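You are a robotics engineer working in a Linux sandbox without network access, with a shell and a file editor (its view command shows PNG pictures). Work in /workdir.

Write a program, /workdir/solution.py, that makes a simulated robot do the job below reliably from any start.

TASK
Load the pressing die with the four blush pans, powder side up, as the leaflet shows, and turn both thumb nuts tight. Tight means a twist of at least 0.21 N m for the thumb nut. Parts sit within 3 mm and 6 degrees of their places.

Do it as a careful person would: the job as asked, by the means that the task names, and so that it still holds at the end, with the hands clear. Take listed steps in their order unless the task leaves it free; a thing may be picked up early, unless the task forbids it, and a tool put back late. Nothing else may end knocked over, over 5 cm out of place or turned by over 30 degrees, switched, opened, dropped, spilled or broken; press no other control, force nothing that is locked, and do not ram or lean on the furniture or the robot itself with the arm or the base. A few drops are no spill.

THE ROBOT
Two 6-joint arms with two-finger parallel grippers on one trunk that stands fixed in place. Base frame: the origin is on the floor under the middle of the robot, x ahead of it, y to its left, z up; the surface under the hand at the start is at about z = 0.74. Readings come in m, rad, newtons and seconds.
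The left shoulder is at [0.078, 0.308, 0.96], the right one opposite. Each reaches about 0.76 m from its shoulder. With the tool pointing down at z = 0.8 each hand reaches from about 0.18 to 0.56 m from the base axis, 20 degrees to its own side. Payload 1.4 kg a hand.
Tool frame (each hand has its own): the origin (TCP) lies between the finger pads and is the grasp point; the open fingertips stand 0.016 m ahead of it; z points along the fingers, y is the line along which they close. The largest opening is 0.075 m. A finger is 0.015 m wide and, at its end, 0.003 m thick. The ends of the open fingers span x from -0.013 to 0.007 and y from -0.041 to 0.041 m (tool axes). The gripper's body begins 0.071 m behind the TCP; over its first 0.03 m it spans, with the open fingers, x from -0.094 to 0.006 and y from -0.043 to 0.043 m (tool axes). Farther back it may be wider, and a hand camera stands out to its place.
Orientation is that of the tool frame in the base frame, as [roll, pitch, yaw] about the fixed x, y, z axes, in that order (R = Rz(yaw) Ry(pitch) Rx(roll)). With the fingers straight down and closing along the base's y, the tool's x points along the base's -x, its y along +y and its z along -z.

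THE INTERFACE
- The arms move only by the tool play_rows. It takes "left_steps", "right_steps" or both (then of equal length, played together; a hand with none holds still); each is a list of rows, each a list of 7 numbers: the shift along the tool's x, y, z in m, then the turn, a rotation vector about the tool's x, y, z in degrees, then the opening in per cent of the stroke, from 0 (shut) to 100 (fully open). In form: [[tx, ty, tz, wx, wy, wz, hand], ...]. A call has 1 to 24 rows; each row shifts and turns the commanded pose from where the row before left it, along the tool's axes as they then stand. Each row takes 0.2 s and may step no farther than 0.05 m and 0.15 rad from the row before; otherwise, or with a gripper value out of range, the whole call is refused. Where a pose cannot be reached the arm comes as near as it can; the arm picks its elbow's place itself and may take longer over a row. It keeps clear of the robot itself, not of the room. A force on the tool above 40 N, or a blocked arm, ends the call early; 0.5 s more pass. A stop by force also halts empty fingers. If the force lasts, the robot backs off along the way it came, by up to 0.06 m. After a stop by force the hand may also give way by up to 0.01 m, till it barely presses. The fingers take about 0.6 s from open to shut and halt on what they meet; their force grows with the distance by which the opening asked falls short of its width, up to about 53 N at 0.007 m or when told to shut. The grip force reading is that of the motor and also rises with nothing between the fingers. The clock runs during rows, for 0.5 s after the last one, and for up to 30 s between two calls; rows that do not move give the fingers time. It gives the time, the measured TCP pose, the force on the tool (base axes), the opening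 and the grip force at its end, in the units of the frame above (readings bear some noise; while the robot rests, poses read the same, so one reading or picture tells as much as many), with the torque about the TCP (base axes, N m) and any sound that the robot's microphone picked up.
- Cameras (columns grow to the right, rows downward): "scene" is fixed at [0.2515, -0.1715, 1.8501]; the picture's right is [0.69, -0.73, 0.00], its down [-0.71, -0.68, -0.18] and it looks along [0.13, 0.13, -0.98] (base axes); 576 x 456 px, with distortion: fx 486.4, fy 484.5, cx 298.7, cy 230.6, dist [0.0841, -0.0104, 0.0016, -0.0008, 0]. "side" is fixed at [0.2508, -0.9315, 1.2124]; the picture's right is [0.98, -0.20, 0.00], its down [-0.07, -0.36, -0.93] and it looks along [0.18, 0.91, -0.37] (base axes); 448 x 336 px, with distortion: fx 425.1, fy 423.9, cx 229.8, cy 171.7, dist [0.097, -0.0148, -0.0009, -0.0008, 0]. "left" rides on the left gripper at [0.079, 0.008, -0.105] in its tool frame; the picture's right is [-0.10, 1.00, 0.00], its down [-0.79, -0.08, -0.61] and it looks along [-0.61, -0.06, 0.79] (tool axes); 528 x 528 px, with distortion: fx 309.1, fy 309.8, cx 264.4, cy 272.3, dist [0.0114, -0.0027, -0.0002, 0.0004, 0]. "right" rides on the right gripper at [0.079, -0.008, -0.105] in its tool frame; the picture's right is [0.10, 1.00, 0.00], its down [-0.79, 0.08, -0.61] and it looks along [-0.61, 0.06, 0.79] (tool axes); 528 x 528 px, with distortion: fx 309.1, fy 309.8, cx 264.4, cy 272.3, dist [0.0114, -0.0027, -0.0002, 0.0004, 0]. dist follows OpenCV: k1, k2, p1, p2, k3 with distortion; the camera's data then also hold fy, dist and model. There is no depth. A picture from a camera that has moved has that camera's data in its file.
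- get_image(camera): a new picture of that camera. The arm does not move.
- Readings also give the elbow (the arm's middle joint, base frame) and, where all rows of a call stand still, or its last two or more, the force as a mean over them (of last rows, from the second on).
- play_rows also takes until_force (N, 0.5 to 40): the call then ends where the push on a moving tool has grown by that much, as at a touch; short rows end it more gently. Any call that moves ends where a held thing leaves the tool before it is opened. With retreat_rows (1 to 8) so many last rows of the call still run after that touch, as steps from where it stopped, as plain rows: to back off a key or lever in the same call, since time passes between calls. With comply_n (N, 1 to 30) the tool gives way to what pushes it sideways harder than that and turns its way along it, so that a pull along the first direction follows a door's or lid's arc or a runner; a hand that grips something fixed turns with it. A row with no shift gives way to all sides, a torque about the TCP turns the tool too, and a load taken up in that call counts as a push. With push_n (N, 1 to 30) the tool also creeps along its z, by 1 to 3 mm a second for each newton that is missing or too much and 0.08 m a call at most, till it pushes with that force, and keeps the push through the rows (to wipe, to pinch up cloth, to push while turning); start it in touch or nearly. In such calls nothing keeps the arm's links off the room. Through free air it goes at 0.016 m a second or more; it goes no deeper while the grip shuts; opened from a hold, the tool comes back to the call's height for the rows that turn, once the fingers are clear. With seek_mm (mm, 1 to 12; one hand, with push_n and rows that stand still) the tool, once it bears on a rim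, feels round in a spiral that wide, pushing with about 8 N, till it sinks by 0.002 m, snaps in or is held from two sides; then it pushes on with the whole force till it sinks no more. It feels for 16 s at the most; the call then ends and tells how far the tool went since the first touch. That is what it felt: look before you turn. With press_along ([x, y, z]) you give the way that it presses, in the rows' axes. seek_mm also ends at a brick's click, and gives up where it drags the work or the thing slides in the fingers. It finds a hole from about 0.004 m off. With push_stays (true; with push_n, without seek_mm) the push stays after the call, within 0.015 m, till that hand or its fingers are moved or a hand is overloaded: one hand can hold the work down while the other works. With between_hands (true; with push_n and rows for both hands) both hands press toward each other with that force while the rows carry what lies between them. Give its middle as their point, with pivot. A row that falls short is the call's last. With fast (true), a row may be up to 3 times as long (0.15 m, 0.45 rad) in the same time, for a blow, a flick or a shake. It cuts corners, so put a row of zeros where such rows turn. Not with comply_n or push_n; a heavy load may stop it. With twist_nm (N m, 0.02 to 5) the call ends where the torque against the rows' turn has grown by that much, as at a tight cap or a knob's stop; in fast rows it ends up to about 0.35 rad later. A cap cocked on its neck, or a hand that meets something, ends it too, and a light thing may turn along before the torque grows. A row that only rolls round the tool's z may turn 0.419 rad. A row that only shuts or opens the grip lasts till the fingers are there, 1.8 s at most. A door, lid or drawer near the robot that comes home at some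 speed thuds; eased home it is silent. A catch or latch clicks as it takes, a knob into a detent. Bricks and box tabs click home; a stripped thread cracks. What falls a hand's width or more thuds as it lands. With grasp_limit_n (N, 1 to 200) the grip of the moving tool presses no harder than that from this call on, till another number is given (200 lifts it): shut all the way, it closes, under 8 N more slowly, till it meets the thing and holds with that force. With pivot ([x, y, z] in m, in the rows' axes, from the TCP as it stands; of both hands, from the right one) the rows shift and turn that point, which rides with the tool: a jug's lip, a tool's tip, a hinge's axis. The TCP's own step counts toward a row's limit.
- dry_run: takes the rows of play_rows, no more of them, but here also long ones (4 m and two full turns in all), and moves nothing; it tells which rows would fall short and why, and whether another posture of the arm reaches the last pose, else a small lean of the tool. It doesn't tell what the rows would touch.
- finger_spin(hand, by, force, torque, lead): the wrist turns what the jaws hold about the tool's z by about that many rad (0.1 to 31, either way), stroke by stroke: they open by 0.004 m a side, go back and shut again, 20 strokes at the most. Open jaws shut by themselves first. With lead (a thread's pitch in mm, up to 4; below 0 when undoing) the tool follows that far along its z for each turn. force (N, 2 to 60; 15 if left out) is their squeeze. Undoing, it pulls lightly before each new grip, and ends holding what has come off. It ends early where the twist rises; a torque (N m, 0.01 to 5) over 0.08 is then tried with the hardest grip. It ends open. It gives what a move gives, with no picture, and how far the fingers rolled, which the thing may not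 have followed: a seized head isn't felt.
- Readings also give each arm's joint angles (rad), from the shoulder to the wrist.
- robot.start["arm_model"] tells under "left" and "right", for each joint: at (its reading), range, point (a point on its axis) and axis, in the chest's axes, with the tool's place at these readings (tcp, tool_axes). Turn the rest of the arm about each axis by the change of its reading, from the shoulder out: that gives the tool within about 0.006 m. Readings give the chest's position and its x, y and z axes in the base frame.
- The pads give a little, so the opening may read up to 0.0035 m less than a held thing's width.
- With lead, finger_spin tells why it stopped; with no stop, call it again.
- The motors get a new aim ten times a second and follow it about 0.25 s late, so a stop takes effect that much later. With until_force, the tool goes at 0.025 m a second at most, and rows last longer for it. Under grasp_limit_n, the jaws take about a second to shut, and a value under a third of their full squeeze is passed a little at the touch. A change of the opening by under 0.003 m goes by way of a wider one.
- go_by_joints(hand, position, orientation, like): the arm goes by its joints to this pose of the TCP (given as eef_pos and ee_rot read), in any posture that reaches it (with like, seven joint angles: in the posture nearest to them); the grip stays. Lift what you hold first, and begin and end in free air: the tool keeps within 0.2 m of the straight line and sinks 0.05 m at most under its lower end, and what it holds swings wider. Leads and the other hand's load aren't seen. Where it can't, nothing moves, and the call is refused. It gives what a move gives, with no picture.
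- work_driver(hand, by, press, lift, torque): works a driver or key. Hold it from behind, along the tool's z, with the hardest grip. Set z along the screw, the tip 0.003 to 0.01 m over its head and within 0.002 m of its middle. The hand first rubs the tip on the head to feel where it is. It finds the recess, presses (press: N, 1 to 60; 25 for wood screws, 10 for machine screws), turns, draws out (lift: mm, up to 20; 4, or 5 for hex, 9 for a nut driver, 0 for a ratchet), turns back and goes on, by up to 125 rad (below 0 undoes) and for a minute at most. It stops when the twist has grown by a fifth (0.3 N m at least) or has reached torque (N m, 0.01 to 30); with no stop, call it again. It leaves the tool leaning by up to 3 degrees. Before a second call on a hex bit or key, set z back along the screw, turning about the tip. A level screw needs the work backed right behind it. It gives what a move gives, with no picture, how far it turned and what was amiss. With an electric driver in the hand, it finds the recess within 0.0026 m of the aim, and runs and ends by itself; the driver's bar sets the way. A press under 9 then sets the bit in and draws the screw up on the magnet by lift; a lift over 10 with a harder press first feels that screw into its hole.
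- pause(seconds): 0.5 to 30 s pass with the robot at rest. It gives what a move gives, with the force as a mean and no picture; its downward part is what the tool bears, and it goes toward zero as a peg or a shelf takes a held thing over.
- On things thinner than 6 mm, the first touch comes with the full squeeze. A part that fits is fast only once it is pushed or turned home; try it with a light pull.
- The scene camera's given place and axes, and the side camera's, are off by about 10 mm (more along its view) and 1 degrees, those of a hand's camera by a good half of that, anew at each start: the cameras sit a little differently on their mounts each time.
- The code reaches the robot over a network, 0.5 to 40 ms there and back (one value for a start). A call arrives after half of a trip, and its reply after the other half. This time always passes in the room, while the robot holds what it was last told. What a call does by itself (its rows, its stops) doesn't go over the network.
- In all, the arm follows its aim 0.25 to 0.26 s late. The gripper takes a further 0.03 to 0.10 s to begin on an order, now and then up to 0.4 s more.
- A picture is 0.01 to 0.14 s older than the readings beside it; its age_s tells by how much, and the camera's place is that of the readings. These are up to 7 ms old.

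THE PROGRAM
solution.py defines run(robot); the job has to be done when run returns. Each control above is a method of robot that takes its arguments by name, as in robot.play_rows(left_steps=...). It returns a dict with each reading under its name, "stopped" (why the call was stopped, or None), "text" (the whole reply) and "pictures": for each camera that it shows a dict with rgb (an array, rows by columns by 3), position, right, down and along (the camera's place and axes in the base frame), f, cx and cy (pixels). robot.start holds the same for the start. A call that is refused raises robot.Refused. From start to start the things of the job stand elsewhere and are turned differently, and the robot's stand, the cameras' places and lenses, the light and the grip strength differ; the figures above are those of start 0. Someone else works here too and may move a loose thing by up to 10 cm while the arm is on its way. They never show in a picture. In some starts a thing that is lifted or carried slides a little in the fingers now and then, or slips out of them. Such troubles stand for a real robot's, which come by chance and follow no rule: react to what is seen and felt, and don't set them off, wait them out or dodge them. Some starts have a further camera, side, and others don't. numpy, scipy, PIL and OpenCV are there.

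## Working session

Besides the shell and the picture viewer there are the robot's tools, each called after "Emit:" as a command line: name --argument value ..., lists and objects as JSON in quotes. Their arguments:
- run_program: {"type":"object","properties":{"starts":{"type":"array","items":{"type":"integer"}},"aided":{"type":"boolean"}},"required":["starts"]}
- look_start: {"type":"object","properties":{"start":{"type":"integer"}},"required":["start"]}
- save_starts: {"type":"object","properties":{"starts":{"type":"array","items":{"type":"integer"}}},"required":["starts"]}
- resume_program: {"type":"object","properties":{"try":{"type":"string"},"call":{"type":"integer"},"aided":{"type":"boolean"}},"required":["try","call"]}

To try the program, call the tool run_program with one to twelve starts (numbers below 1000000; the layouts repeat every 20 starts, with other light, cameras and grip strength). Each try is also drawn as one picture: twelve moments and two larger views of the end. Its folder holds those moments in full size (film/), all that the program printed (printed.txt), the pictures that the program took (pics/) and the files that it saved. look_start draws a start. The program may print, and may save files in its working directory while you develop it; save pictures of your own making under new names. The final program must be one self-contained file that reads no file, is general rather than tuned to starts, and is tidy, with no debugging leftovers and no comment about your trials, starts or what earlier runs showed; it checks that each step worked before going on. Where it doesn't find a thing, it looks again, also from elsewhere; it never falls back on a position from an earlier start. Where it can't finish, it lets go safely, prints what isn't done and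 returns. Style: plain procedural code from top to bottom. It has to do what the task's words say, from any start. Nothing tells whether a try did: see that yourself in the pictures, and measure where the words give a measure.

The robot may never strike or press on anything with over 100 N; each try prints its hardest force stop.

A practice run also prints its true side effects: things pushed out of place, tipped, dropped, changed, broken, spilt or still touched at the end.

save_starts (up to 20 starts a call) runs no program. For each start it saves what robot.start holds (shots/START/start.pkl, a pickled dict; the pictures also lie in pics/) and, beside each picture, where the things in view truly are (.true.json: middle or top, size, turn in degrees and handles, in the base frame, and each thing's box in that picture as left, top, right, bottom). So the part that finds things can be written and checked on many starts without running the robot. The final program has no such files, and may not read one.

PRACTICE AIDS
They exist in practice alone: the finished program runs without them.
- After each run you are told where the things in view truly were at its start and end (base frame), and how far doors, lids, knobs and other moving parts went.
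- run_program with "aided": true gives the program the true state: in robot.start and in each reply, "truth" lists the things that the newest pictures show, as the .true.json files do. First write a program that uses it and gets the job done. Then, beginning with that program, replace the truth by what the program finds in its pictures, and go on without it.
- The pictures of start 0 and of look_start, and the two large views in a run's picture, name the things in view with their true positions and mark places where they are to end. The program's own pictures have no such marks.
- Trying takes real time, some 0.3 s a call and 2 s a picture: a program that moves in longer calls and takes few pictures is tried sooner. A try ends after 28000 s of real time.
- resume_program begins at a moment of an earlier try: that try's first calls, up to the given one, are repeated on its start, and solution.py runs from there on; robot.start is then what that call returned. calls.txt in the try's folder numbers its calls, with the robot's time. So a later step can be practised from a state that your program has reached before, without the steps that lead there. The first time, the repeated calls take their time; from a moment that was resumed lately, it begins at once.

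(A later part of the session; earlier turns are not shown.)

```bash
cd /workdir && cat src/20_shapes.py src/25_parts.py src/30_belief.py
```

```text
# ---------------------------------------------------------------- shapes

def slab(half, z, corner=0.001, at=(0.0, 0.0), holes=(), rims=(1.0, 1.0), gap=0.003):
    """A plate with round corners and holes, with sample points along its lower and upper rim."""
    inner = np.array(half) - corner
    points, normals, lengths = [], [], []
    for k in range(4):
        out, across = np.round([np.cos(k * np.pi / 2), np.sin(k * np.pi / 2)]), np.round([-np.sin(k * np.pi / 2), np.cos(k * np.pi / 2)])
        length = 2 * inner[1 - k % 2]
        count = int(round(length / gap))
        for i in range(count):
            points.append(out * half + across * length * ((i + 0.5) / count - 0.5))
            normals.append(out)
            lengths.append(length / count)
        count = 0 if corner < 0.0035 else 4 if corner < 0.009 else 12
        for a in (k + (np.arange(count) + 0.5) / max(count, 1)) * np.pi / 2:
            normals.append(np.array([np.cos(a), np.sin(a)]))
            points.append((out + across) * inner + corner * normals[-1])
            lengths.append(corner * np.pi / 2 / count)
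    for x, y, r in holes:
        count = 20 if r < 0.008 else 40
        for a in np.arange(count) * 2 * np.pi / count:
            normals.append(-np.array([np.cos(a), np.sin(a)]))
            points.append([x, y] - r * normals[-1])
            lengths.append(2 * np.pi * r / count)
    points, normals, lengths = np.array(points) + at, np.array(normals), np.array(lengths)[:, None]
    ones = np.ones_like(lengths)
    rim = [np.hstack([points, height * ones, normals[:, ::-1] * [-1, 1] * lengths, 0 * ones, weight * ones])
           for height, weight in zip(z, rims) if weight > 0]
    return {"half": np.array(half), "z": z, "corner": corner, "at": np.array(at), "holes": holes,
            "rim": np.vstack(rim) if rim else np.zeros((0, 7))}


def disc(radius, z, at=(0.0, 0.0), bore=0.0, rims=(1.0, 1.0)):
    return slab((radius, radius), z, radius, at, [(0.0, 0.0, bore)] if bore else [], rims)


def outside_flat(solid, xy, holes=True):
    """Distance from a solid's outline, below zero within it."""
    xy = xy - solid["at"]
    d = np.abs(xy) - (solid["half"] - solid["corner"])
    d = np.hypot(np.maximum(d[..., 0], 0), np.maximum(d[..., 1], 0)) + np.minimum(np.maximum(d[..., 0], d[..., 1]), 0) - solid["corner"]
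    for x, y, r in solid["holes"] if holes else ():
        d = np.maximum(d, r - np.hypot(xy[..., 0] - x, xy[..., 1] - y))
    return d


def outside(solid, points):
    flat = outside_flat(solid, points[..., :2])
    tall = np.maximum(solid["z"][0] - points[..., 2], points[..., 2] - solid["z"][1])
    return np.hypot(np.maximum(flat, 0), np.maximum(tall, 0)) + np.minimum(np.maximum(flat, tall), 0)


def hidden_by(solid, points, eye, grow):
    """Which points a solid, grown by so much, hides from the eye."""
    low = np.append(solid["at"] - solid["half"], solid["z"][0]) - grow
    high = np.append(solid["at"] + solid["half"], solid["z"][1]) + grow
    hidden = np.zeros(len(points), bool)
    if high[2] <= low[2]:
        return hidden
    ray = eye - points + 1e-12
    a, b = (low - points) / ray, (high - points) / ray
    enter, leave = np.maximum(np.minimum(a, b).max(1), 0), np.minimum(np.maximum(a, b).min(1), 1)
    hit = np.flatnonzero(enter < leave)
    if len(hit):
        s = enter[hit, None] + (leave - enter)[hit, None] * np.linspace(0, 1, 14)
        hidden[hit] = (outside_flat(solid, points[hit, None, :2] + s[..., None] * ray[hit, None, :2]) < grow).any(1)
    return hidden


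def edges_of(shape, eye):
    """Edge samples of a shape that the eye sees: point, tangent (as long as the sample) and weight."""
    rows = [solid["rim"] for solid in shape]
    for solid in shape:
        (z0, z1), r = solid["z"], solid["corner"]
        count = int((z1 - z0) / 0.002)
        for signs in ((1, 1), (1, -1), (-1, 1), (-1, -1)) if count else ():
            middle = solid["at"] + (solid["half"] - r) * signs
            away = eye[:2] - middle
            if np.hypot(*away) < 1.5 * r:
                continue
            for a in np.arctan2(away[1], away[0]) + np.array([1, -1]) * np.arccos(r / np.hypot(*away)):
                normal = np.array([np.cos(a), np.sin(a)])
                if np.all(normal * signs >= 0):
                    upright = np.tile([*(middle + r * normal), 0, 0, 0, (z1 - z0) / count, 1], (count, 1))
                    upright[:, 2] = z0 + (z1 - z0) * (np.arange(count) + 0.5) / count
                    rows.append(upright)
    rows = np.vstack(rows)
    seen = np.ones(len(rows), bool)
    for solid in shape:
        seen &= ~hidden_by(solid, rows[:, :3], eye, -0.00012)
    return rows, seen

# ---------------------------------------------------------------- the parts and the gripper

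TABLE, BOARD_TOP = 0.74, 0.752
PLATFORM, POST_TOP = 0.022, 0.0897
POSTS = (-0.098, 0.098)
POCKETS = (-0.063, -0.021, 0.021, 0.063)
PLATES = ("nest plate", "guide plate", "pressure bar")
SMALL_PARTS = {"blush pan": 4, "brass punch": 4, "thumb nut": 2, "thrust collar": 2}


def plate(half_width, half_height, post_hole, pocket):
    holes = [(0.0, y, post_hole) for y in POSTS] + [(0.0, y, pocket) for y in POCKETS if pocket]
    return [slab((half_width, 0.112), (-half_height, half_height), 0.003, holes=holes)]


SHAPES = {
    "board": [slab((0.144, 0.309), (-0.012, 0.0), 0.0085, rims=(0, 1), gap=0.006),
              slab((0.0066, 0.0353), (0.0, 0.0002), 0.0001, (-0.132, 0.26), rims=(0, 1))],
    "die": [slab((0.045, 0.12), (0.001, 0.014), 0.003, rims=(0.4, 0.7)),
            slab((0.023, 0.1118), (0.014, PLATFORM), 0.002, rims=(0.4, 0.7)),
            slab((0.0061, 0.0401), (0.014, 0.0142), 0.0001, (-0.0345, 0.0), rims=(0, 1))]
    + [disc(0.004, (PLATFORM, 0.067), (0.0, y), rims=(0, 0)) for y in POSTS]
    + [disc(0.00385, (0.067, POST_TOP), (0.0, y), rims=(0, 1)) for y in POSTS],
    "nest plate": plate(0.025, 0.003, 0.00436, 0.0163),
    "guide plate": plate(0.025, 0.007, 0.00443, 0.01725),
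    "pressure bar": plate(0.015, 0.006, 0.0043, 0),
    "blush pan": [disc(0.016, (-0.0048, 0.0048), rims=(0.5, 0)), disc(0.0154, (-0.005, 0.005), rims=(0, 1))],
    "brass punch": [disc(0.0165, (-0.01, 0.013)), disc(0.0148, (-0.013, -0.01), rims=(1, 0))],
    "thrust collar": [disc(0.01, (-0.005, 0.005), bore=0.0044)],
    "thumb nut": [disc(0.0147, (-0.0045, 0.0085), bore=0.004), disc(0.008, (-0.0085, -0.0045), bore=0.004, rims=(1, 0))],
    "tray": [slab((0.09, 0.095), (-0.0175, 0.0175), 0.012)],
}

# Sections of a finger: tool z, the x of its back and front edge, and its thickness.
FINGER = np.array([[16.6, -6, 5.1, 3.0], [5, -16.5, 5.2, 5.0], [-11, -31, 5.3, 7.8], [-30, -52, 5.4, 15.7],
                   [-47, -80, 5.5, 21.5], [-63, -94, 6, 23]]) / 1000
# Lines of a finger that stand out in the hand's camera: x, y from the pad, z.
FINGER_LINES = [np.array(line) / 1000 for line in (
    [[5.11, 3.2, 15], [5.17, 4.95, 5], [5.24, 6.7, -5], [5.27, 7.8, -11], [5.33, 11.5, -20], [5.39, 15.65, -30], [5.47, 20.6, -42]],
    [[-8.16, 0.25, 14], [-15.53, 0.18, 6], [-24.45, 0.59, -4], [-34.59, 1.34, -15], [-45.42, 2.07, -27]],
    [[5.11, 0.9, 16.63], [5.11, 1.9, 16.63]])]
STROKE = 0.0755


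def corners(xs, ys, zs):
    return np.array([[x, y, z] for z in zs for y in ys for x in xs])


def finger_blocks(gap):
    """The fingers as convex blocks of eight corners, in the tool's axes."""
    return [np.vstack([corners((back, front), (side * gap / 2, side * (gap / 2 + thick)), [z]) for z, back, front, thick in pair])
            for side in (1, -1) for pair in zip(FINGER, FINGER[1:])]


def housing_blocks(gap):
    wide = max(0.043, gap / 2 + 0.025)
    camera = corners(*[(-0.012, 0.012), (-0.021, 0.021), (-0.012, 0.012)]) @ turn([0, 0.66, 0]) + [0.0876, 0, -0.116]
    return [corners((-0.095, 0.008), (-wide, wide), (-0.085, -0.058)), corners((-0.075, -0.013), (-0.031, 0.031), (-0.2, -0.085)),
            corners((-0.013, 0.08), (-0.013, 0.013), (-0.125, -0.115)), camera]


def skin(block, spacing):
    """Points on the faces of a block."""
    cube = block.reshape(2, 2, 2, 3)
    steps = [np.linspace(0, 1, 2 + int(np.linalg.norm(np.diff(cube, axis=k), axis=-1).max() / spacing)) for k in range(3)]
    points = np.einsum("ai,bj,ck,ijkd->abcd", *[np.column_stack([1 - s, s]) for s in steps], cube)
    on_face = np.ones(points.shape[:3], bool)
    on_face[1:-1, 1:-1, 1:-1] = False
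    return points[on_face]


def finger_edges(gap):
    rows = []
    for side in (1, -1):
        for line in FINGER_LINES:
            line = (line + [0, gap / 2, 0]) * [1, side, 1]
            for a, b in zip(line, line[1:]):
                count = 2 + int(np.linalg.norm(b - a) / 0.002)
                rows += [[*(a + (b - a) * (i + 0.5) / count), *((b - a) / count), 1.0] for i in range(count)]
    return np.array(rows)


def extent(kind):
    """Half the size of a part along its own axes, and the middle of that box."""
    low = np.min([[*(solid["at"] - solid["half"]), solid["z"][0]] for solid in SHAPES[kind]], 0)
    high = np.max([[*(solid["at"] + solid["half"]), solid["z"][1]] for solid in SHAPES[kind]], 0)
    return (high - low) / 2, (high + low) / 2


def surface(kind):
    """Points on a part's outside."""
    points = []
    for solid in SHAPES[kind]:
        outline = slab(solid["half"], solid["z"], solid["corner"], rims=(1, 0), gap=0.006)["rim"][:, :2]
        outline = outline[::2] if kind in SMALL_PARTS else outline
        (z0, z1), rings = solid["z"], []
        rings += [(1.0, z) for z in np.linspace(z0, z1, 2 + int((z1 - z0) / 0.004))]
        rings += [(scale, z) for z in (z0, z1) for scale in (0.25, 0.5, 0.75)]
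        points += [np.column_stack([scale * outline + solid["at"], np.full(len(outline), z)]) for scale, z in rings]
    return np.vstack(points)


HALF = {kind: extent(kind)[0] for kind in SHAPES}
SURFACE = {kind: surface(kind) for kind in SHAPES}


# ---------------------------------------------------------------- where things are
# One Kalman filter holds the errors of both arms, the mounts of the cameras and the pose of every part.
# A body is a dict; its pose "T" is given in its parent (a hand, the die), or in the base frame.

EYE = {"left": ([0.0793, 0.008, -0.1048], [-0.4962, -0.5479, 1.6013]), "right": ([0.0793, -0.008, -0.1048], [-0.5331, -0.4841, 1.4153])}
LINK_MASSES = np.array([1.2, 0.85, 0.46, 0.36, 0.7])
LEAST_SPARE = 0.0012
# An arm's errors: joint offsets, joint give per N m, shift and turn of its root, and a slow drift of the tool.
ARM_ERRORS = np.array([0] * 6 + [0, 0.6, 1.2, 4.5, 15, 15] + [0, 0, 0, 0, -17, 0] + [0] * 6) / 1000
ARM_SPREAD = np.array([15, 15, 15, 65, 20, 45] + [0.01, 0.5, 0.8, 3, 8, 8] + [20, 5, 5, 7, 8, 7] + [0.8] * 3 + [2.5] * 3) / 1000


def twisted(t):
    return pose(t[:3], turn(t[3:]))


def twist_of(T):
    return np.concatenate([T[:3, 3], turn_vector(T[:3, :3])])


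def adjoint(T):
    A = np.zeros((6, 6))
    A[:3, :3] = A[3:, 3:] = T[:3, :3]
    A[:3, 3:] = np.cross(T[:3, 3], T[:3, :3].T).T
    return A


def gravity_torques(hand, q):
    T, points, axes = forward(hand, q)
    middles = np.vstack([(points[1:4] + points[2:5]) / 2, points[4], apply(T, [-0.04, 0, -0.1])])
    carried = (np.arange(1, 6) >= np.arange(6)[:, None]) * LINK_MASSES
    lever = carried @ middles - carried.sum(1)[:, None] * points
    return 9.81 * (lever[:, 0] * axes[:, 1] - lever[:, 1] * axes[:, 0])


def root_error(arm):
    root = pose(arm_root(arm["hand"]))
    return root @ twisted(arm["errors"][12:18]) @ inverse(root)


def stretch(arm, points):
    """The line from shoulder to knuckle: its direction, the length it has to spare, and a measure of its error.

    The arm falls short along this line by that measure over the spare length."""
    line = points[3] - points[1]
    error = (apply(root_error(arm), points[3]) - points[3]) @ unit(line)
    return unit(line), UPPER_ARM + FOREARM - np.linalg.norm(line) + LEAST_SPARE, error * (error + 2 * LEAST_SPARE) / 4


def true_links(arm, q):
    """True tool pose, joint points and joint axes at these joint readings."""
    e, B = arm["errors"], root_error(arm)
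    T, points, axes = forward(arm["hand"], q + e[:6] + e[6:12] * gravity_torques(arm["hand"], q))
    way, spare, error = stretch(arm, points)
    return B @ shifted(T, -way * error / spare) @ twisted(e[18:]), apply(B, points), axes @ B[:3, :3].T


def readings_for(arm, T):
    """Joint readings that truly put the tool at T, and how far within the arm's range they lie (m; below zero, out of it)."""
    hand, e = arm["hand"], arm["errors"]
    T = inverse(root_error(arm)) @ T @ inverse(twisted(e[18:]))
    q, spare = joints_for(hand, T)
    way, _, error = stretch(arm, forward(hand, q)[1])
    spare, least = spare + LEAST_SPARE, 2 * np.sqrt(max(error, 0))
    kept = max((max(spare, least) + np.sqrt(max(spare, least) ** 2 - 4 * error + 1e-12)) / 2, 2 * LEAST_SPARE)
    q = joints_for(hand, shifted(T, (spare - kept) * way))[0] - e[:6]
    q = q - e[6:12] * gravity_torques(hand, q)
    return q, min(spare - max(least, 0.002) - 0.005, 0.2 * (np.minimum(q - JOINT_LOW, JOINT_HIGH - q).min() - 0.04))


def place(body):
    return body["T"] if body["parent"] is None else place(body["parent"]) @ body["T"]


def add_body(world, kind, T, spread, parent=None):
    n = len(world["P"])
    body = {"kind": kind, "T": T, "parent": parent, "slot": slice(n, n + len(spread)), "known": False, "lead": 0.0}
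    world["P"] = block_diag(world["P"], np.diag(np.square(spread)))
    world["bodies"].append(body)
    return body


def new_world(robot):
    start = robot.start
    world = {"robot": robot, "P": np.zeros((0, 0)), "bodies": [], "cameras": {}, "grey": {}, "random": np.random.default_rng(0),
             "failed grasps": [], "working": None}
    for hand in HANDS:
        arm = world[hand] = add_body(world, "arm", None, ARM_SPREAD)
        arm.update(hand=hand, errors=ARM_ERRORS.copy(), q=joints_for(hand, read_pose(start, hand))[0], aim=read_pose(start, hand),
                   opening=100.0, load=None)
        world["cameras"][hand] = add_body(world, "camera", pose(EYE[hand][0], turn(EYE[hand][1])), [0.005, 0.005, 0.009] + [0.025] * 3, arm)
    world["cameras"]["scene"] = add_body(world, "camera", stated_pose(start["pictures"]["scene"]), [0.012, 0.012, 0.025] + [0.018] * 3)
    take_readings(world, start)
    for hand in HANDS:
        G = (adjoint(inverse(world[hand]["T"])) @ sensitivity(world, world[hand]))[:3]
        absorb(world, G, np.zeros((3, 3)), np.eye(3) / 0.007 ** 2, np.zeros(3))
    kinds = ["board", "die", *PLATES, "tray"] + [kind for kind, count in SMALL_PARTS.items() for _ in range(count)]
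    world["things"] = [add_body(world, kind, pose(), [1.0] * 6) for kind in kinds]
    world.update({thing["kind"]: thing for thing in world["things"] if thing["kind"] not in SMALL_PARTS})
    return world


def read_pose(reply, hand):
    return pose(reply[hand + "_eef_pos"], Rotation.from_euler("xyz", reply[hand + "_ee_rot"]).as_matrix())


def take_readings(world, reply):
    """Follow the arms; the farther one has moved, the less is known of its drift."""
    world["reply"], P = reply, world["P"]
    for hand in HANDS:
        arm = world[hand]
        q = joints_for(hand, read_pose(reply, hand))[0]
        kept = np.exp(-np.linalg.norm(q - arm["q"]) / 0.8)
        drift = slice(arm["slot"].stop - 6, arm["slot"].stop)
        P[drift] *= kept
        P[:, drift] *= kept
        P[drift, drift] += (1 - kept ** 2) * np.diag(ARM_SPREAD[18:] ** 2)
        arm["errors"][18:] *= kept
        arm.update(q=q, read=read_pose(reply, hand), gap=reply[hand + "_finger_gap"], T=true_links(arm, q)[0],
                   force=np.array(reply.get(hand + "_mean force", reply[hand + "_wrist_force"])))


def sensitivity(world, body):
    """How the body moves in the base frame with each number of the filter."""
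    J = np.zeros((6, len(world["P"]))) if body["parent"] is None else sensitivity(world, body["parent"])
    if body["kind"] == "arm":
        T, points, axes = true_links(body, body["q"])
        joints = np.vstack([np.cross(points, axes).T, axes.T])
        J[:, body["slot"]] = np.hstack([joints, joints * gravity_torques(body["hand"], body["q"]),
                                        adjoint(pose(arm_root(body["hand"]))), adjoint(T)])
    else:
        J[:, body["slot"]] = adjoint(place(body))
    return J


def relative_sensitivity(world, bodies, viewer):
    J = sensitivity(world, viewer)
    return np.vstack([adjoint(inverse(place(body))) @ (sensitivity(world, body) - J) for body in bodies])


def nudge(world, change):
    for body in world["bodies"]:
        if body["kind"] == "arm":
            body["errors"] = body["errors"] + change[body["slot"]]
            body["T"] = true_links(body, body["q"])[0]
        else:
            body["T"] = body["T"] @ twisted(change[body["slot"]])


def absorb(world, G, floor, H, pull):
    """Kalman update with a measurement of G x that has the information H and a systematic error of covariance floor."""
    PG = world["P"] @ G.T
    gain = PG @ np.linalg.inv(np.eye(len(G)) + H @ (G @ PG + floor))
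    nudge(world, gain @ pull)
    P = world["P"] - gain @ H @ PG.T
    world["P"] = (P + P.T) / 2


def set_body(world, body, T, spread, parent=None, seen_from=None):
    """Start a body afresh at T; when a camera has seen it there, it shares that camera's error."""
    body.update(T=T if parent is None else inverse(place(parent)) @ T, parent=parent, known=True)
    rows = np.zeros((6, len(world["P"])))
    if seen_from is not None:
        rows = adjoint(inverse(T)) @ (sensitivity(world, seen_from) - (0 if parent is None else sensitivity(world, parent)))
    replace_rows(world, body, rows)
    loosen(world, body, spread)


def replace_rows(world, body, rows):
    F = np.eye(len(world["P"]))
    F[body["slot"]] = rows
    world["P"] = F @ world["P"] @ F.T


def attach(world, body, parent):
    """From now on the body moves with this parent (None: with nothing)."""
    T, J = place(body), sensitivity(world, body)
    body.update(T=T if parent is None else inverse(place(parent)) @ T, parent=parent)
    replace_rows(world, body, adjoint(inverse(T)) @ (J - (0 if parent is None else sensitivity(world, parent))))


def loosen(world, body, spread):
    """The body may have moved by about so much, along and about its own axes."""
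    last = slice(body["slot"].stop - 6, body["slot"].stop)
    world["P"][last, last] += np.diag(np.square(spread))


def pin(world, body, T, spread, to=None):
    """Take in that the body lies at T, within so much along and about its own axes."""
    G = relative_sensitivity(world, [body], to or world["board"])
    H = np.diag(1 / np.square(spread))
    absorb(world, G, np.zeros((6, 6)), H, H @ twist_of(inverse(place(body)) @ T))


def lying_about(world, without=()):
    """The known things that no hand holds."""
    return [thing for thing in world["things"] if thing["known"] and not any(thing is other for other in without)
            and not any(thing is world[hand]["load"] for hand in HANDS)]


def ground_height(world, xy, without=()):
    """Height of what lies level beneath these points, the posts aside."""
    z = np.full(xy.shape[:-1], TABLE)
    for thing in lying_about(world, without):
        T = place(thing)
        if thing["kind"] not in SMALL_PARTS and thing["kind"] != "tray":
            local = (xy - T[:2, 3]) @ T[:2, :2]
            if np.all(np.abs(local) < HALF[thing["kind"]][:2], axis=-1).any():
                for solid in SHAPES[thing["kind"]][:2]:
                    z = np.where(outside_flat(solid, local, False) < 0, np.maximum(z, T[2, 3] + solid["z"][1]), z)
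    return z


def before_leaflet(world, points):
    """How far points lie before or beside the leaflet, which leans back behind the board."""
    x, y, z = np.moveaxis(apply(inverse(place(world["board"])), points), -1, 0)
    return np.maximum(0.163 + 0.35 * z - x, np.abs(y) - 0.2)


def at_rest(world, thing, T):
    """The pose lowered or raised till the thing rests on what is beneath it."""
    points = apply(T, SURFACE[thing["kind"]])
    return shifted(T, UP * np.max(ground_height(world, points[:, :2], [thing]) - points[:, 2]))
```

```bash
cd /workdir && cat src/40_edges.py src/50_motion.py src/55_look.py
```

```text
# ---------------------------------------------------------------- fitting the parts' edges to a picture

def arm_blocks(arm, q, gap):
    """An arm as convex blocks in the base frame: fingers, housing, then links."""
    T, points, _ = true_links(arm, q)
    blocks = [apply(T, block) for block in finger_blocks(gap) + housing_blocks(gap)]
    for a, b in zip(points[1:4], points[2:5]):
        along = unit(b - a)
        across = unit(np.cross(points[3] - points[0], UP))
        frame = pose(a, np.column_stack([across, np.cross(along, across), along]))
        blocks.append(apply(frame, corners((-0.045, 0.045), (-0.042, 0.042), (-0.035, np.linalg.norm(b - a) + 0.035))))
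    return blocks


def new_shot(world, name, picture):
    shot = {"name": name, "camera": world["cameras"][name], "rgb": np.asarray(picture["rgb"], np.float32), "lens": lens_of(picture)}
    mask_robot(world, shot)
    return shot


def mask_robot(world, shot):
    """Note for each pixel how near the robot itself is, where it shows."""
    to_camera = inverse(place(shot["camera"]))
    depth = np.full(shot["rgb"].shape[:2], 9.0, np.float32)
    patches = []
    for hand in HANDS:
        blocks = arm_blocks(world[hand], world[hand]["q"], world[hand]["gap"])
        for block in blocks[:-5] if hand == shot["name"] else blocks:
            points = skin(apply(to_camera, block), 0.02)
            points = points[points[:, 2] > 0.01]
            if len(points) > 2:
                patches.append((points[:, 2].min(), cv2.convexHull(np.round(project(shot["lens"], points)).astype(np.int32))))
    for near, hull in sorted(patches, key=lambda patch: -patch[0]):
        cv2.fillConvexPoly(depth, hull, float(near))
    shot.update(robot=cv2.erode(depth, np.ones((7, 7))), maps={})


def in_sight(world, shot, points, without=()):
    """Which points of the base frame the picture shows."""
    C = place(shot["camera"])
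    local = apply(inverse(C), points)
    pixels = project(shot["lens"], local).astype(int)
    seen = (local[:, 2] > 0.03) & (pixels > 3).all(1) & (pixels < np.array(shot["robot"].shape[::-1]) - 4).all(1)
    seen[seen] = shot["robot"][pixels[seen, 1], pixels[seen, 0]] > local[seen, 2] + 0.01
    starts = points + 0.003 * (C[:3, 3] - points) / np.linalg.norm(local, axis=1)[:, None]
    for other in world["things"]:
        if other["known"] and not any(other is body for body in without) and seen.any():
            back = inverse(place(other))
            for solid in SHAPES[other["kind"]]:
                if solid["z"][1] - solid["z"][0] > 0.001:
                    grow = -0.001 if other["kind"] == "board" else 0.0005
                    seen[seen] = ~hidden_by(solid, apply(back, starts[seen]), apply(back, C[:3, 3]), grow)
    return seen


def own_edges(shot, kind, T):
    rows, seen = edges_of(SHAPES[kind], apply(inverse(T), place(shot["camera"])[:3, 3]))
    return rows[seen]


def visible_edges(world, shot, body, T):
    if body["kind"] == "arm":
        return finger_edges(body["gap"])
    rows = own_edges(shot, body["kind"], T)
    return rows[in_sight(world, shot, apply(T, rows[:, :3]), [body])]


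def edge_pixels(lens, M, rows):
    """Pixel, direction, normal and length in the picture of each edge sample."""
    pixels = project(lens, apply(M, rows[:, :3]))
    along = 10 * (project(lens, apply(M, rows[:, :3] + 0.1 * rows[:, 3:6])) - pixels)
    length = np.linalg.norm(along, axis=1) + 1e-9
    along /= length[:, None]
    return pixels, along, along[:, ::-1] * [1, -1], length


def pixel_rates(lens, M, points):
    """How the pixels of a body's points move with its twist."""
    local = apply(M, points)
    D = np.stack([project(lens, local + 1e-5 * axis) - project(lens, local) for axis in M[:3, :3].T], -1) / 1e-5
    return np.concatenate([D, np.cross(points[:, None], D)], -1)


def edges_across(rgb, pixels, along, normal, reach):
    """Offsets and strengths of the colour steps on each sample's normal."""
    steps = np.arange(-reach - 1.5, reach + 1.51, 0.5)
    line = pixels[:, None] + steps[None, :, None] * normal[:, None]
    colours = sum(sample(rgb, line + k * along[:, None]) for k in (-1.2, 0, 1.2)) / 3
    slope = np.linalg.norm(colours[:, 4:] - colours[:, :-4] + colours[:, 3:-1] - colours[:, 1:-3], axis=2) / 2
    before, here, after = slope[:, :-2], slope[:, 1:-1], slope[:, 2:]
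    peak = (here > before) & (here >= after) & (here > 6) & (here > 0.25 * here.max(1, keepdims=True))
    return steps[3:-3] + peak * 0.25 * (before - after) / np.minimum(before - 2 * here + after, -1e-6), peak * here


def fit_edges(shot, items, prior, reaches):
    """Fit bodies, given as (edge rows, pose), to the picture.

    Gives their twists, the information and the pull for the filter, and the share of each outline that was found."""
    to_camera, twists = inverse(place(shot["camera"])), np.zeros((len(items), 6))
    for reach in reaches:
        found = []
        for (rows, T), twist in zip(items, twists):
            M = to_camera @ T @ twisted(twist)
            pixels, along, normal, length = edge_pixels(shot["lens"], M, rows)
            offsets, strengths = edges_across(shot["rgb"], pixels, along, normal, reach)
            rates = np.einsum("mi,mij->mj", normal, pixel_rates(shot["lens"], M, rows[:, :3]))
            found.append((rates, offsets + (rates @ twist)[:, None], strengths, rows[:, 6] * np.minimum(length / 2, 2)))
        for slack in np.geomspace(reach / 2, max(reach / 6, 0.6), 5):
            blocks, pulls, shares = [], [], []
            for (rates, offsets, strengths, weights), twist in zip(found, twists):
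                misses = offsets - (rates @ twist)[:, None]
                best = np.arange(len(rates)), np.argmax(np.sqrt(strengths) / (1 + (misses / slack / 2) ** 2), 1)
                clear = strengths[best] ** 2 / (strengths[best] ** 2 + 15 ** 2)
                w = weights * clear / (1 + (misses[best] / slack) ** 2) ** 2
                blocks.append(rates.T @ (rates * w[:, None]))
                pulls.append(rates.T @ (w * offsets[best]))
                shares.append(np.average((np.abs(misses[best]) < 0.9) & (clear > 0), weights=weights))
            H, pull = block_diag(*blocks), np.concatenate(pulls)
            twists = (prior @ np.linalg.solve(np.eye(len(H)) + H @ prior, pull)).reshape(-1, 6)
    return twists, H, pull, np.array(shares)


def error_floor(shot, body):
    """The error that one picture of a body has, however many edges it shows."""
    to_eye = apply(inverse(place(body)), place(shot["camera"])[:3, 3])
    size = 0.03 if body["kind"] == "arm" else min(HALF[body["kind"]].max(), 0.08)
    across = (0.5 if body["kind"] == "board" else 0.15) * np.linalg.norm(to_eye) / shot["lens"][0]
    depth = max(across / size, 0.02 * (body["kind"] in SMALL_PARTS)) * to_eye
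    return block_diag(across ** 2 * np.eye(3) + np.outer(depth, depth), (across / size) ** 2 * np.eye(3))


def misfit(world, shot, thing, T, spread):
    """By how many pixels a thing's outline lies off the pose T, and the share of it that was found."""
    rows = visible_edges(world, shot, thing, T)
    if len(rows) < 14:
        return 0.0, 0.0
    twists, _, _, shares = fit_edges(shot, [(rows, T)], np.diag(np.square(spread)), (5, 3, 2.5))
    M = inverse(place(shot["camera"])) @ T
    view = unit(inverse(M)[:3, 3])
    twists[0, :3] -= np.clip(twists[0, :3] @ view, -0.004, 0.004) * view
    pixels, _, normal, _ = edge_pixels(shot["lens"], M, rows)
    moved = np.sum(normal * (project(shot["lens"], apply(M @ twisted(twists[0]), rows[:, :3])) - pixels), 1)
    return np.percentile(np.abs(moved), 90), shares[0]


def measure(world, shot, bodies, reaches=(4, 2.5), enough=0.5, overall=0.0):
    """Update the filter from those bodies whose outline is found to a large enough share, if that of all together is too."""
    items = [(visible_edges(world, shot, body, place(body)), place(body)) for body in bodies]
    for body in bodies:  #dbg
        body["match"] = None  #dbg
    keep = [k for k, (rows, _) in enumerate(items) if len(rows) >= 14]
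    while keep:
        G = relative_sensitivity(world, [bodies[k] for k in keep], shot["camera"])
        floor = block_diag(*[error_floor(shot, bodies[k]) for k in keep])
        _, H, pull, shares = fit_edges(shot, [items[k] for k in keep], G @ world["P"] @ G.T + floor, reaches)
        for k, share in zip(keep, shares):  #dbg
            bodies[k]["match"] = share  #dbg
        if np.average(shares, weights=[len(items[k][0]) for k in keep]) < overall:
            break
        if shares.min() >= enough:
            absorb(world, G, floor, H, pull)
            return True
        keep = [k for k, share in zip(keep, shares) if share >= enough]
    return False


# ---------------------------------------------------------------- moving the arms

@functools.lru_cache(maxsize=None)
def gripper_points(gap):
    blocks = finger_blocks(gap)
    return np.vstack([skin(block, 0.004 if k % 5 < 2 else 0.012) for k, block in enumerate(blocks)]
                     + [skin(block, 0.01) for block in housing_blocks(gap)])


def room(world, points, without=(), floor=True):
    """Least distance of points from the things about, the leaflet behind the board, the robot's stand and (if floor) table and board."""
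    least = min(before_leaflet(world, points).min() if world["board"]["known"] else 1.0,
                np.maximum(points[:, 0] - 0.14, points[:, 2] - 0.9).min(), points[:, 2].min() - TABLE if floor else 1.0, 0.04)
    points = points[points[:, 2] < 0.93]
    for thing in lying_about(world, without):
        if floor or thing["kind"] != "board":
            local = apply(inverse(place(thing)), points)
            local = local[(np.abs(local[:, :2]) < HALF[thing["kind"]][:2] + max(least, 0)).all(1)]
            if len(local):
                least = min(least, *(outside(solid, local).min() for solid in SHAPES[thing["kind"]]))
    return least


def between_arms(world, hand, points):
    """Least distance of points from the other arm."""
    other = world[HANDS[hand == "left"]]
    cloud = np.vstack([skin(block, 0.025) for block in arm_blocks(other, other["q"], other["gap"])])
    if other["load"] is not None:
        cloud = np.vstack([cloud, apply(place(other["load"]), SURFACE[other["load"]["kind"]])])
    return cKDTree(cloud).query(points, distance_upper_bound=0.1)[0].min()


def play(world, hand, path, hold=0, **options):
    """Lead an arm's aim through joint readings; gives why it was stopped, or None."""
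    arm = world[hand]
    poses = [arm["aim"]]
    for T in [forward(hand, q)[0] for q in path]:
        distance, angle = apart(poses[-1], T)
        count = int(max(distance / 0.048, angle / 0.145)) + 1
        poses += [blend(poses[-1], T, (k + 1) / count) for k in range(count)]
    poses += poses[-1:] * hold
    for first in range(0, len(poses) - 1, 24):
        part = poses[first:first + 25]
        steps = [twist_of(inverse(A) @ B) for A, B in zip(part, part[1:])]
        rows = [[*map(float, step[:3]), *map(float, step[3:] / DEG), arm["opening"]] for step in steps]
        try:
            reply = world["robot"].play_rows(**{hand + "_steps": rows}, **options)
        except world["robot"].Refused as refusal:
            print("A move was refused:", refusal)
            return "refused"
        take_readings(world, reply)
        arm["aim"] = part[-1]
        if reply["stopped"]:
            print("stopped", reply["stopped"][:100])  #dbg
            if "left the tool" in reply["stopped"] and arm["load"] is not None:
                lose(world, hand)
            arm["aim"] = arm["read"]
            return reply["stopped"]
    return None


def aimed_joints(arm):
    return joints_for(arm["hand"], arm["aim"])[0]


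def glide(world, hand, T, step=0.008, hold=0, **options):
    """Move the tool in a straight line to the true pose T."""
    arm = world[hand]
    A = true_links(arm, aimed_joints(arm))[0]
    distance, angle = apart(A, T)
    count = int(max(distance, angle / 6, abs(readings_for(arm, T)[0][2] - aimed_joints(arm)[2]) / 6) / step) + 1
    return play(world, hand, [readings_for(arm, blend(A, T, (k + 1) / count))[0] for k in range(count)], hold, **options)


def allow_for_lag(arm, share=0.5):
    """In free air, what the tool lacks to its aim is sag and friction; the next moves make up for a share of it."""
    arm["aim"] = blend(arm["aim"], arm["read"], share)


def float_to(world, hand, T, step=0.008):
    """Glide to a pose in free air and come to rest there."""
    glide(world, hand, T, step, hold=1)
    allow_for_lag(world[hand])


def settle(world, hand, T, within=0.0008, tries=3):
    for _ in range(tries):
        if apart(world[hand]["T"], T)[0] < within or apart(world[hand]["aim"], world[hand]["read"])[0] > 0.005:
            break
        allow_for_lag(world[hand], 0.7)
        glide(world, hand, T, 0.001)


def swing_path(hand, stops, pace):
    """Joint readings along the stops, starting and ending gently."""
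    stops = np.array(stops)
    dense = np.vstack([stops[:1]] + [np.linspace(a, b, 13)[1:] for a, b in zip(stops, stops[1:])])
    poses = [forward(hand, q)[0] for q in dense]
    length = np.cumsum([0] + [max(np.array(apart(A, B)) / [1, 3]) + 1e-9 for A, B in zip(poses, poses[1:])])
    count = int(length[-1] / pace) + 3
    speed = np.minimum(np.minimum(np.arange(count), np.arange(count)[::-1]) + 0.7, 2.7)
    return np.column_stack([np.interp(length[-1] * np.cumsum(speed) / speed.sum(), length, joint) for joint in dense.T])


def raised(arm, T, z):
    """Joint readings for a pose lifted to this height, drawn toward the shoulder as far as the reach needs."""
    inward = unit((arm_root(arm["hand"]) - T[:3, 3]) * [1, 1, 0])
    for back in np.arange(0, 0.2, 0.005):
        q, spare = readings_for(arm, shifted(T, UP * max(z - T[2, 3], 0) + back * inward))
        if spare > 0:
            return q
    return np.clip(readings_for(arm, shifted(T, UP * max(z - T[2, 3], 0)))[0], JOINT_LOW + [0.05, 0.05, 0.55, 0.05, 0.05, 0.05], JOINT_HIGH - 0.05)


def travel(world, hand, T):
    """Take the tool to the true pose T by the lowest way that is clear; False if there is none, or the arm was stopped."""
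    arm = world[hand]
    load, start, goal = arm["load"], aimed_joints(arm), raised(arm, T, 0)
    points = gripper_points(round(max(arm["gap"], arm["opening"] * STROKE / 100), 3))[::2]
    if load is not None:
        points = np.vstack([points, apply(load["T"], SURFACE[load["kind"]][::2])])
    ends = [true_links(arm, q)[0] for q in (arm["q"], goal)]
    at_ends = [room(world, apply(E, points)) for E in ends]
    for z in (0, 0.8, 0.82, 0.85, 0.88, 0.91, 0.95, 1.0):
        stops = [start, raised(arm, ends[0], z), raised(arm, ends[1], z), goal]
        poses = [true_links(arm, q)[0] for q in swing_path(hand, stops, 0.012)]
        needed = [min(0.016, *(min(free - 0.002, 0.004) + 0.2 * np.hypot(*(E - P)[:2, 3]) for free, E in zip(at_ends, ends))) for P in poses]
        if all(room(world, apply(P, points)) > need for P, need in zip(poses, needed)):
            path = swing_path(hand, stops, 0.04 if load is None else 0.025)
            swept = [skin(block, 0.04) for q in path[::2] for block in arm_blocks(arm, q, arm["gap"])[-7:]]
            if between_arms(world, hand, np.vstack(swept + [apply(P, points[::20]) for P in poses])) > 0.02:
                stopped = play(world, hand, path, hold=2)
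                allow_for_lag(arm)
                return not stopped
    print("no way", hand, T[:3, 3], at_ends)  #dbg
    return False


def set_opening(world, hand, gap):
    world[hand]["opening"] = float(np.clip(100 * gap / STROKE, 0, 100))


def open_to(world, hand, gap, **options):
    set_opening(world, hand, gap)
    play(world, hand, [], hold=4, **options)


def park(world, hand):
    """Swing an arm out to its side, clear of the other one and of the scene camera's view."""
    T = pose([0.2, 0.54 * SIDE[hand], 1.0], tool_axes(50 * DEG * SIDE[hand], 0))
    return apart(world[hand]["T"], T)[0] < 0.04 or travel(world, hand, T)


# ---------------------------------------------------------------- looking

# Tool poses from which a hand's camera overlooks its side of the table: x, y, z, heading, lean, opening.
OUTLOOKS = [(0.44, 0.16, 0.94, -10, 12, 0.075), (0.48, 0.3, 0.92, -35, 20, 0.04), (0.53, 0.22, 0.91, 0, 28, 0.015),
            (0.44, 0.02, 0.91, 25, 22, 0.075), (0.3, 0.14, 0.94, -10, 0, 0.015), (0.4, 0.36, 1.02, 0, 8, 0.075)]


def doubt(world, shot, body):
    """By how many pixels a body may lie off its expected place in the picture."""
    G = relative_sensitivity(world, [body], shot["camera"])
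    M = inverse(place(shot["camera"])) @ place(body)
    points = apply(inverse(M), corners((-0.1, 0.1), (-0.1, 0.05), [0.22])) if body["kind"] == "board" else SURFACE[body["kind"]][::20]
    rates = pixel_rates(shot["lens"], M, points)
    return np.median(np.sqrt(np.einsum("mij,jk,mik->m", rates, G @ world["P"] @ G.T, rates)))


def find_fingers(world, shot):
    """Learn from its own fingers how a hand's camera is mounted."""
    arm = world[shot["name"]]
    if not arm["known"]:
        shot["robot"][:] = 9.0
        arm["known"] = find_again(world, shot, [arm], enough=0.8)
        mask_robot(world, shot)
    elif arm["load"] is None:
        measure(world, shot, [arm], enough=0.7)


def look(world, name, without=()):
    """Take a picture, and learn from the board, the die and the plates in it where its camera is."""
    for again in (False, True):
        if again and name in HANDS:
            play(world, name, [], hold=2)
        shot = new_shot(world, name, world["robot"].get_image(camera=name)["pictures"][name])
        if name in HANDS:
            loosen(world, world[name], (1 + 5 * again) * np.array([0.0005] * 3 + [0.0015] * 3))
            find_fingers(world, shot)
        if not world["board"]["known"]:
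            shot["placed"] = find_board(world, shot)
            break
        marks = [thing for thing in lying_about(world, without) if thing["kind"] in ("board", "die", *PLATES)]
        dd = doubt(world, shot, world["board"])  #dbg
        fit = measure if doubt(world, shot, world["board"]) < 4.5 and not again else find_again
        shot["placed"] = any(fit(world, shot, some, reaches=(7, 4, 2.5), overall=0.55) for some in [marks] + again * [marks[:2]])
        print("look", name, "doubt %.1f" % dd, [(b["kind"][:3], None if b.get("match") is None else round(float(b["match"]), 2)) for b in marks])  #dbg
        if shot["placed"] or sum(len(visible_edges(world, shot, mark, place(mark))) for mark in marks) < 60:
            break
        print("unplaced", name, again)  #dbg
    if shot["placed"]:
        learn_grey(world, shot)
    return shot


def sharpness(world, shot, thing):
    """Pixels per metre with which the picture shows a thing; 0 if much of it is hidden, or a pan's powder."""
    T = place(thing)
    eye = apply(inverse(T), place(shot["camera"])[:3, 3])
    seen = in_sight(world, shot, apply(T, own_edges(shot, thing["kind"], T)[:, :3]), [thing])
    return shot["lens"][0] / np.linalg.norm(eye) if seen.mean() > 0.8 and (thing["kind"] != "blush pan" or unit(eye)[2] > 0.3) else 0.0


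def spun_toward(T, way):
    """The pose turned about its own z, so that its x points as near as it can along this way."""
    local = way @ T[:3, :3]
    return T @ pose(R=turn(UP * np.arctan2(local[1], local[0])))


def review(world, shot, thing):
    """Recognise a thing anew where it is thought to lie; it counts as missing if it isn't there."""
    before = place(thing)
    if thing["kind"] in PLATES and measure(world, shot, [thing], (6, 4, 2.5), 0.6):
        return True
    score, T, lead = recognise(world, shot, thing, before[:3, 3], np.arctan2(before[1, 0], before[0, 0]), [before])
    print("review", thing["kind"], round(score, 2), (T[:3, 3] * 1000).round(1), T[:3, 2].round(2), round(lead, 2))  #dbg
    thing["known"] = score > 0.85 and score > score_needed(world, thing["kind"], T) - 0.1
    if thing["known"]:
        adopt(world, shot, thing, score, spun_toward(T, before[:3, 0]) if thing["kind"] in SMALL_PARTS else T, lead)
    return thing["known"]


def take_stock(world, shot):
    """Note what a picture shows of the loose things: those it shows better than before, or not in their place, and missing ones."""
    if shot["placed"]:
        for thing in lying_about(world):
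            if thing["kind"] in (*SMALL_PARTS, *PLATES) and thing["parent"] is None:
                sharp = sharpness(world, shot, thing)
                if sharp > 1.3 * thing["sharpness"] or sharp > 700 * (shot["name"] in HANDS) and likeness(world, shot, thing, place(thing), 0.002) < 0.6:
                    review(world, shot, thing)
        find_missing(world, shot, [*PLATES, "tray", *SMALL_PARTS])


def look_over(world, hand, k):
    """Look over the table from an outlook; several of them also show how this arm and its camera err."""
    x, y, z, heading, lean, gap = OUTLOOKS[k]
    set_opening(world, hand, gap)
    T = pose([x, y * SIDE[hand], z], tool_axes(heading * DEG * SIDE[hand], lean * DEG))
    return look(world, hand) if travel(world, hand, T) else None


def viewpoint(world, hand, point, distance):
    """A free tool pose from which the hand's camera looks down on a point; None if there is none."""
    arm, out, options = world[hand], point - arm_root(hand), []
    for heading, lean, farther in itertools.product(np.arange(-90, 91, 15) * DEG, np.arange(-5, 46, 10) * DEG, (0, 0.03, 0.07, 0.12)):
        R = tool_axes(np.arctan2(out[1], out[0]) + heading, lean)
        T = pose(point - R @ apply(world["cameras"][hand]["T"], (distance + farther) * unit([0, -0.42, 1])), R)
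        if readings_for(arm, T)[1] > 0.003:
            options.append((abs(heading) + 2 * abs(lean - 15 * DEG) + 15 * farther, T))
    for _, T in sorted(options, key=lambda option: option[0]):
        body = np.vstack([skin(block, 0.03) for block in arm_blocks(arm, readings_for(arm, T)[0], arm["gap"])])
        if grip_room(world, T, arm["gap"], ()) > 0.015 and between_arms(world, hand, body) > 0.03:
            return T
    return None


def look_at(world, hand, point, without=(), distance=0.2):
    T = viewpoint(world, hand, point, distance)
    return look(world, hand, without) if T is not None and travel(world, hand, T) else None
```

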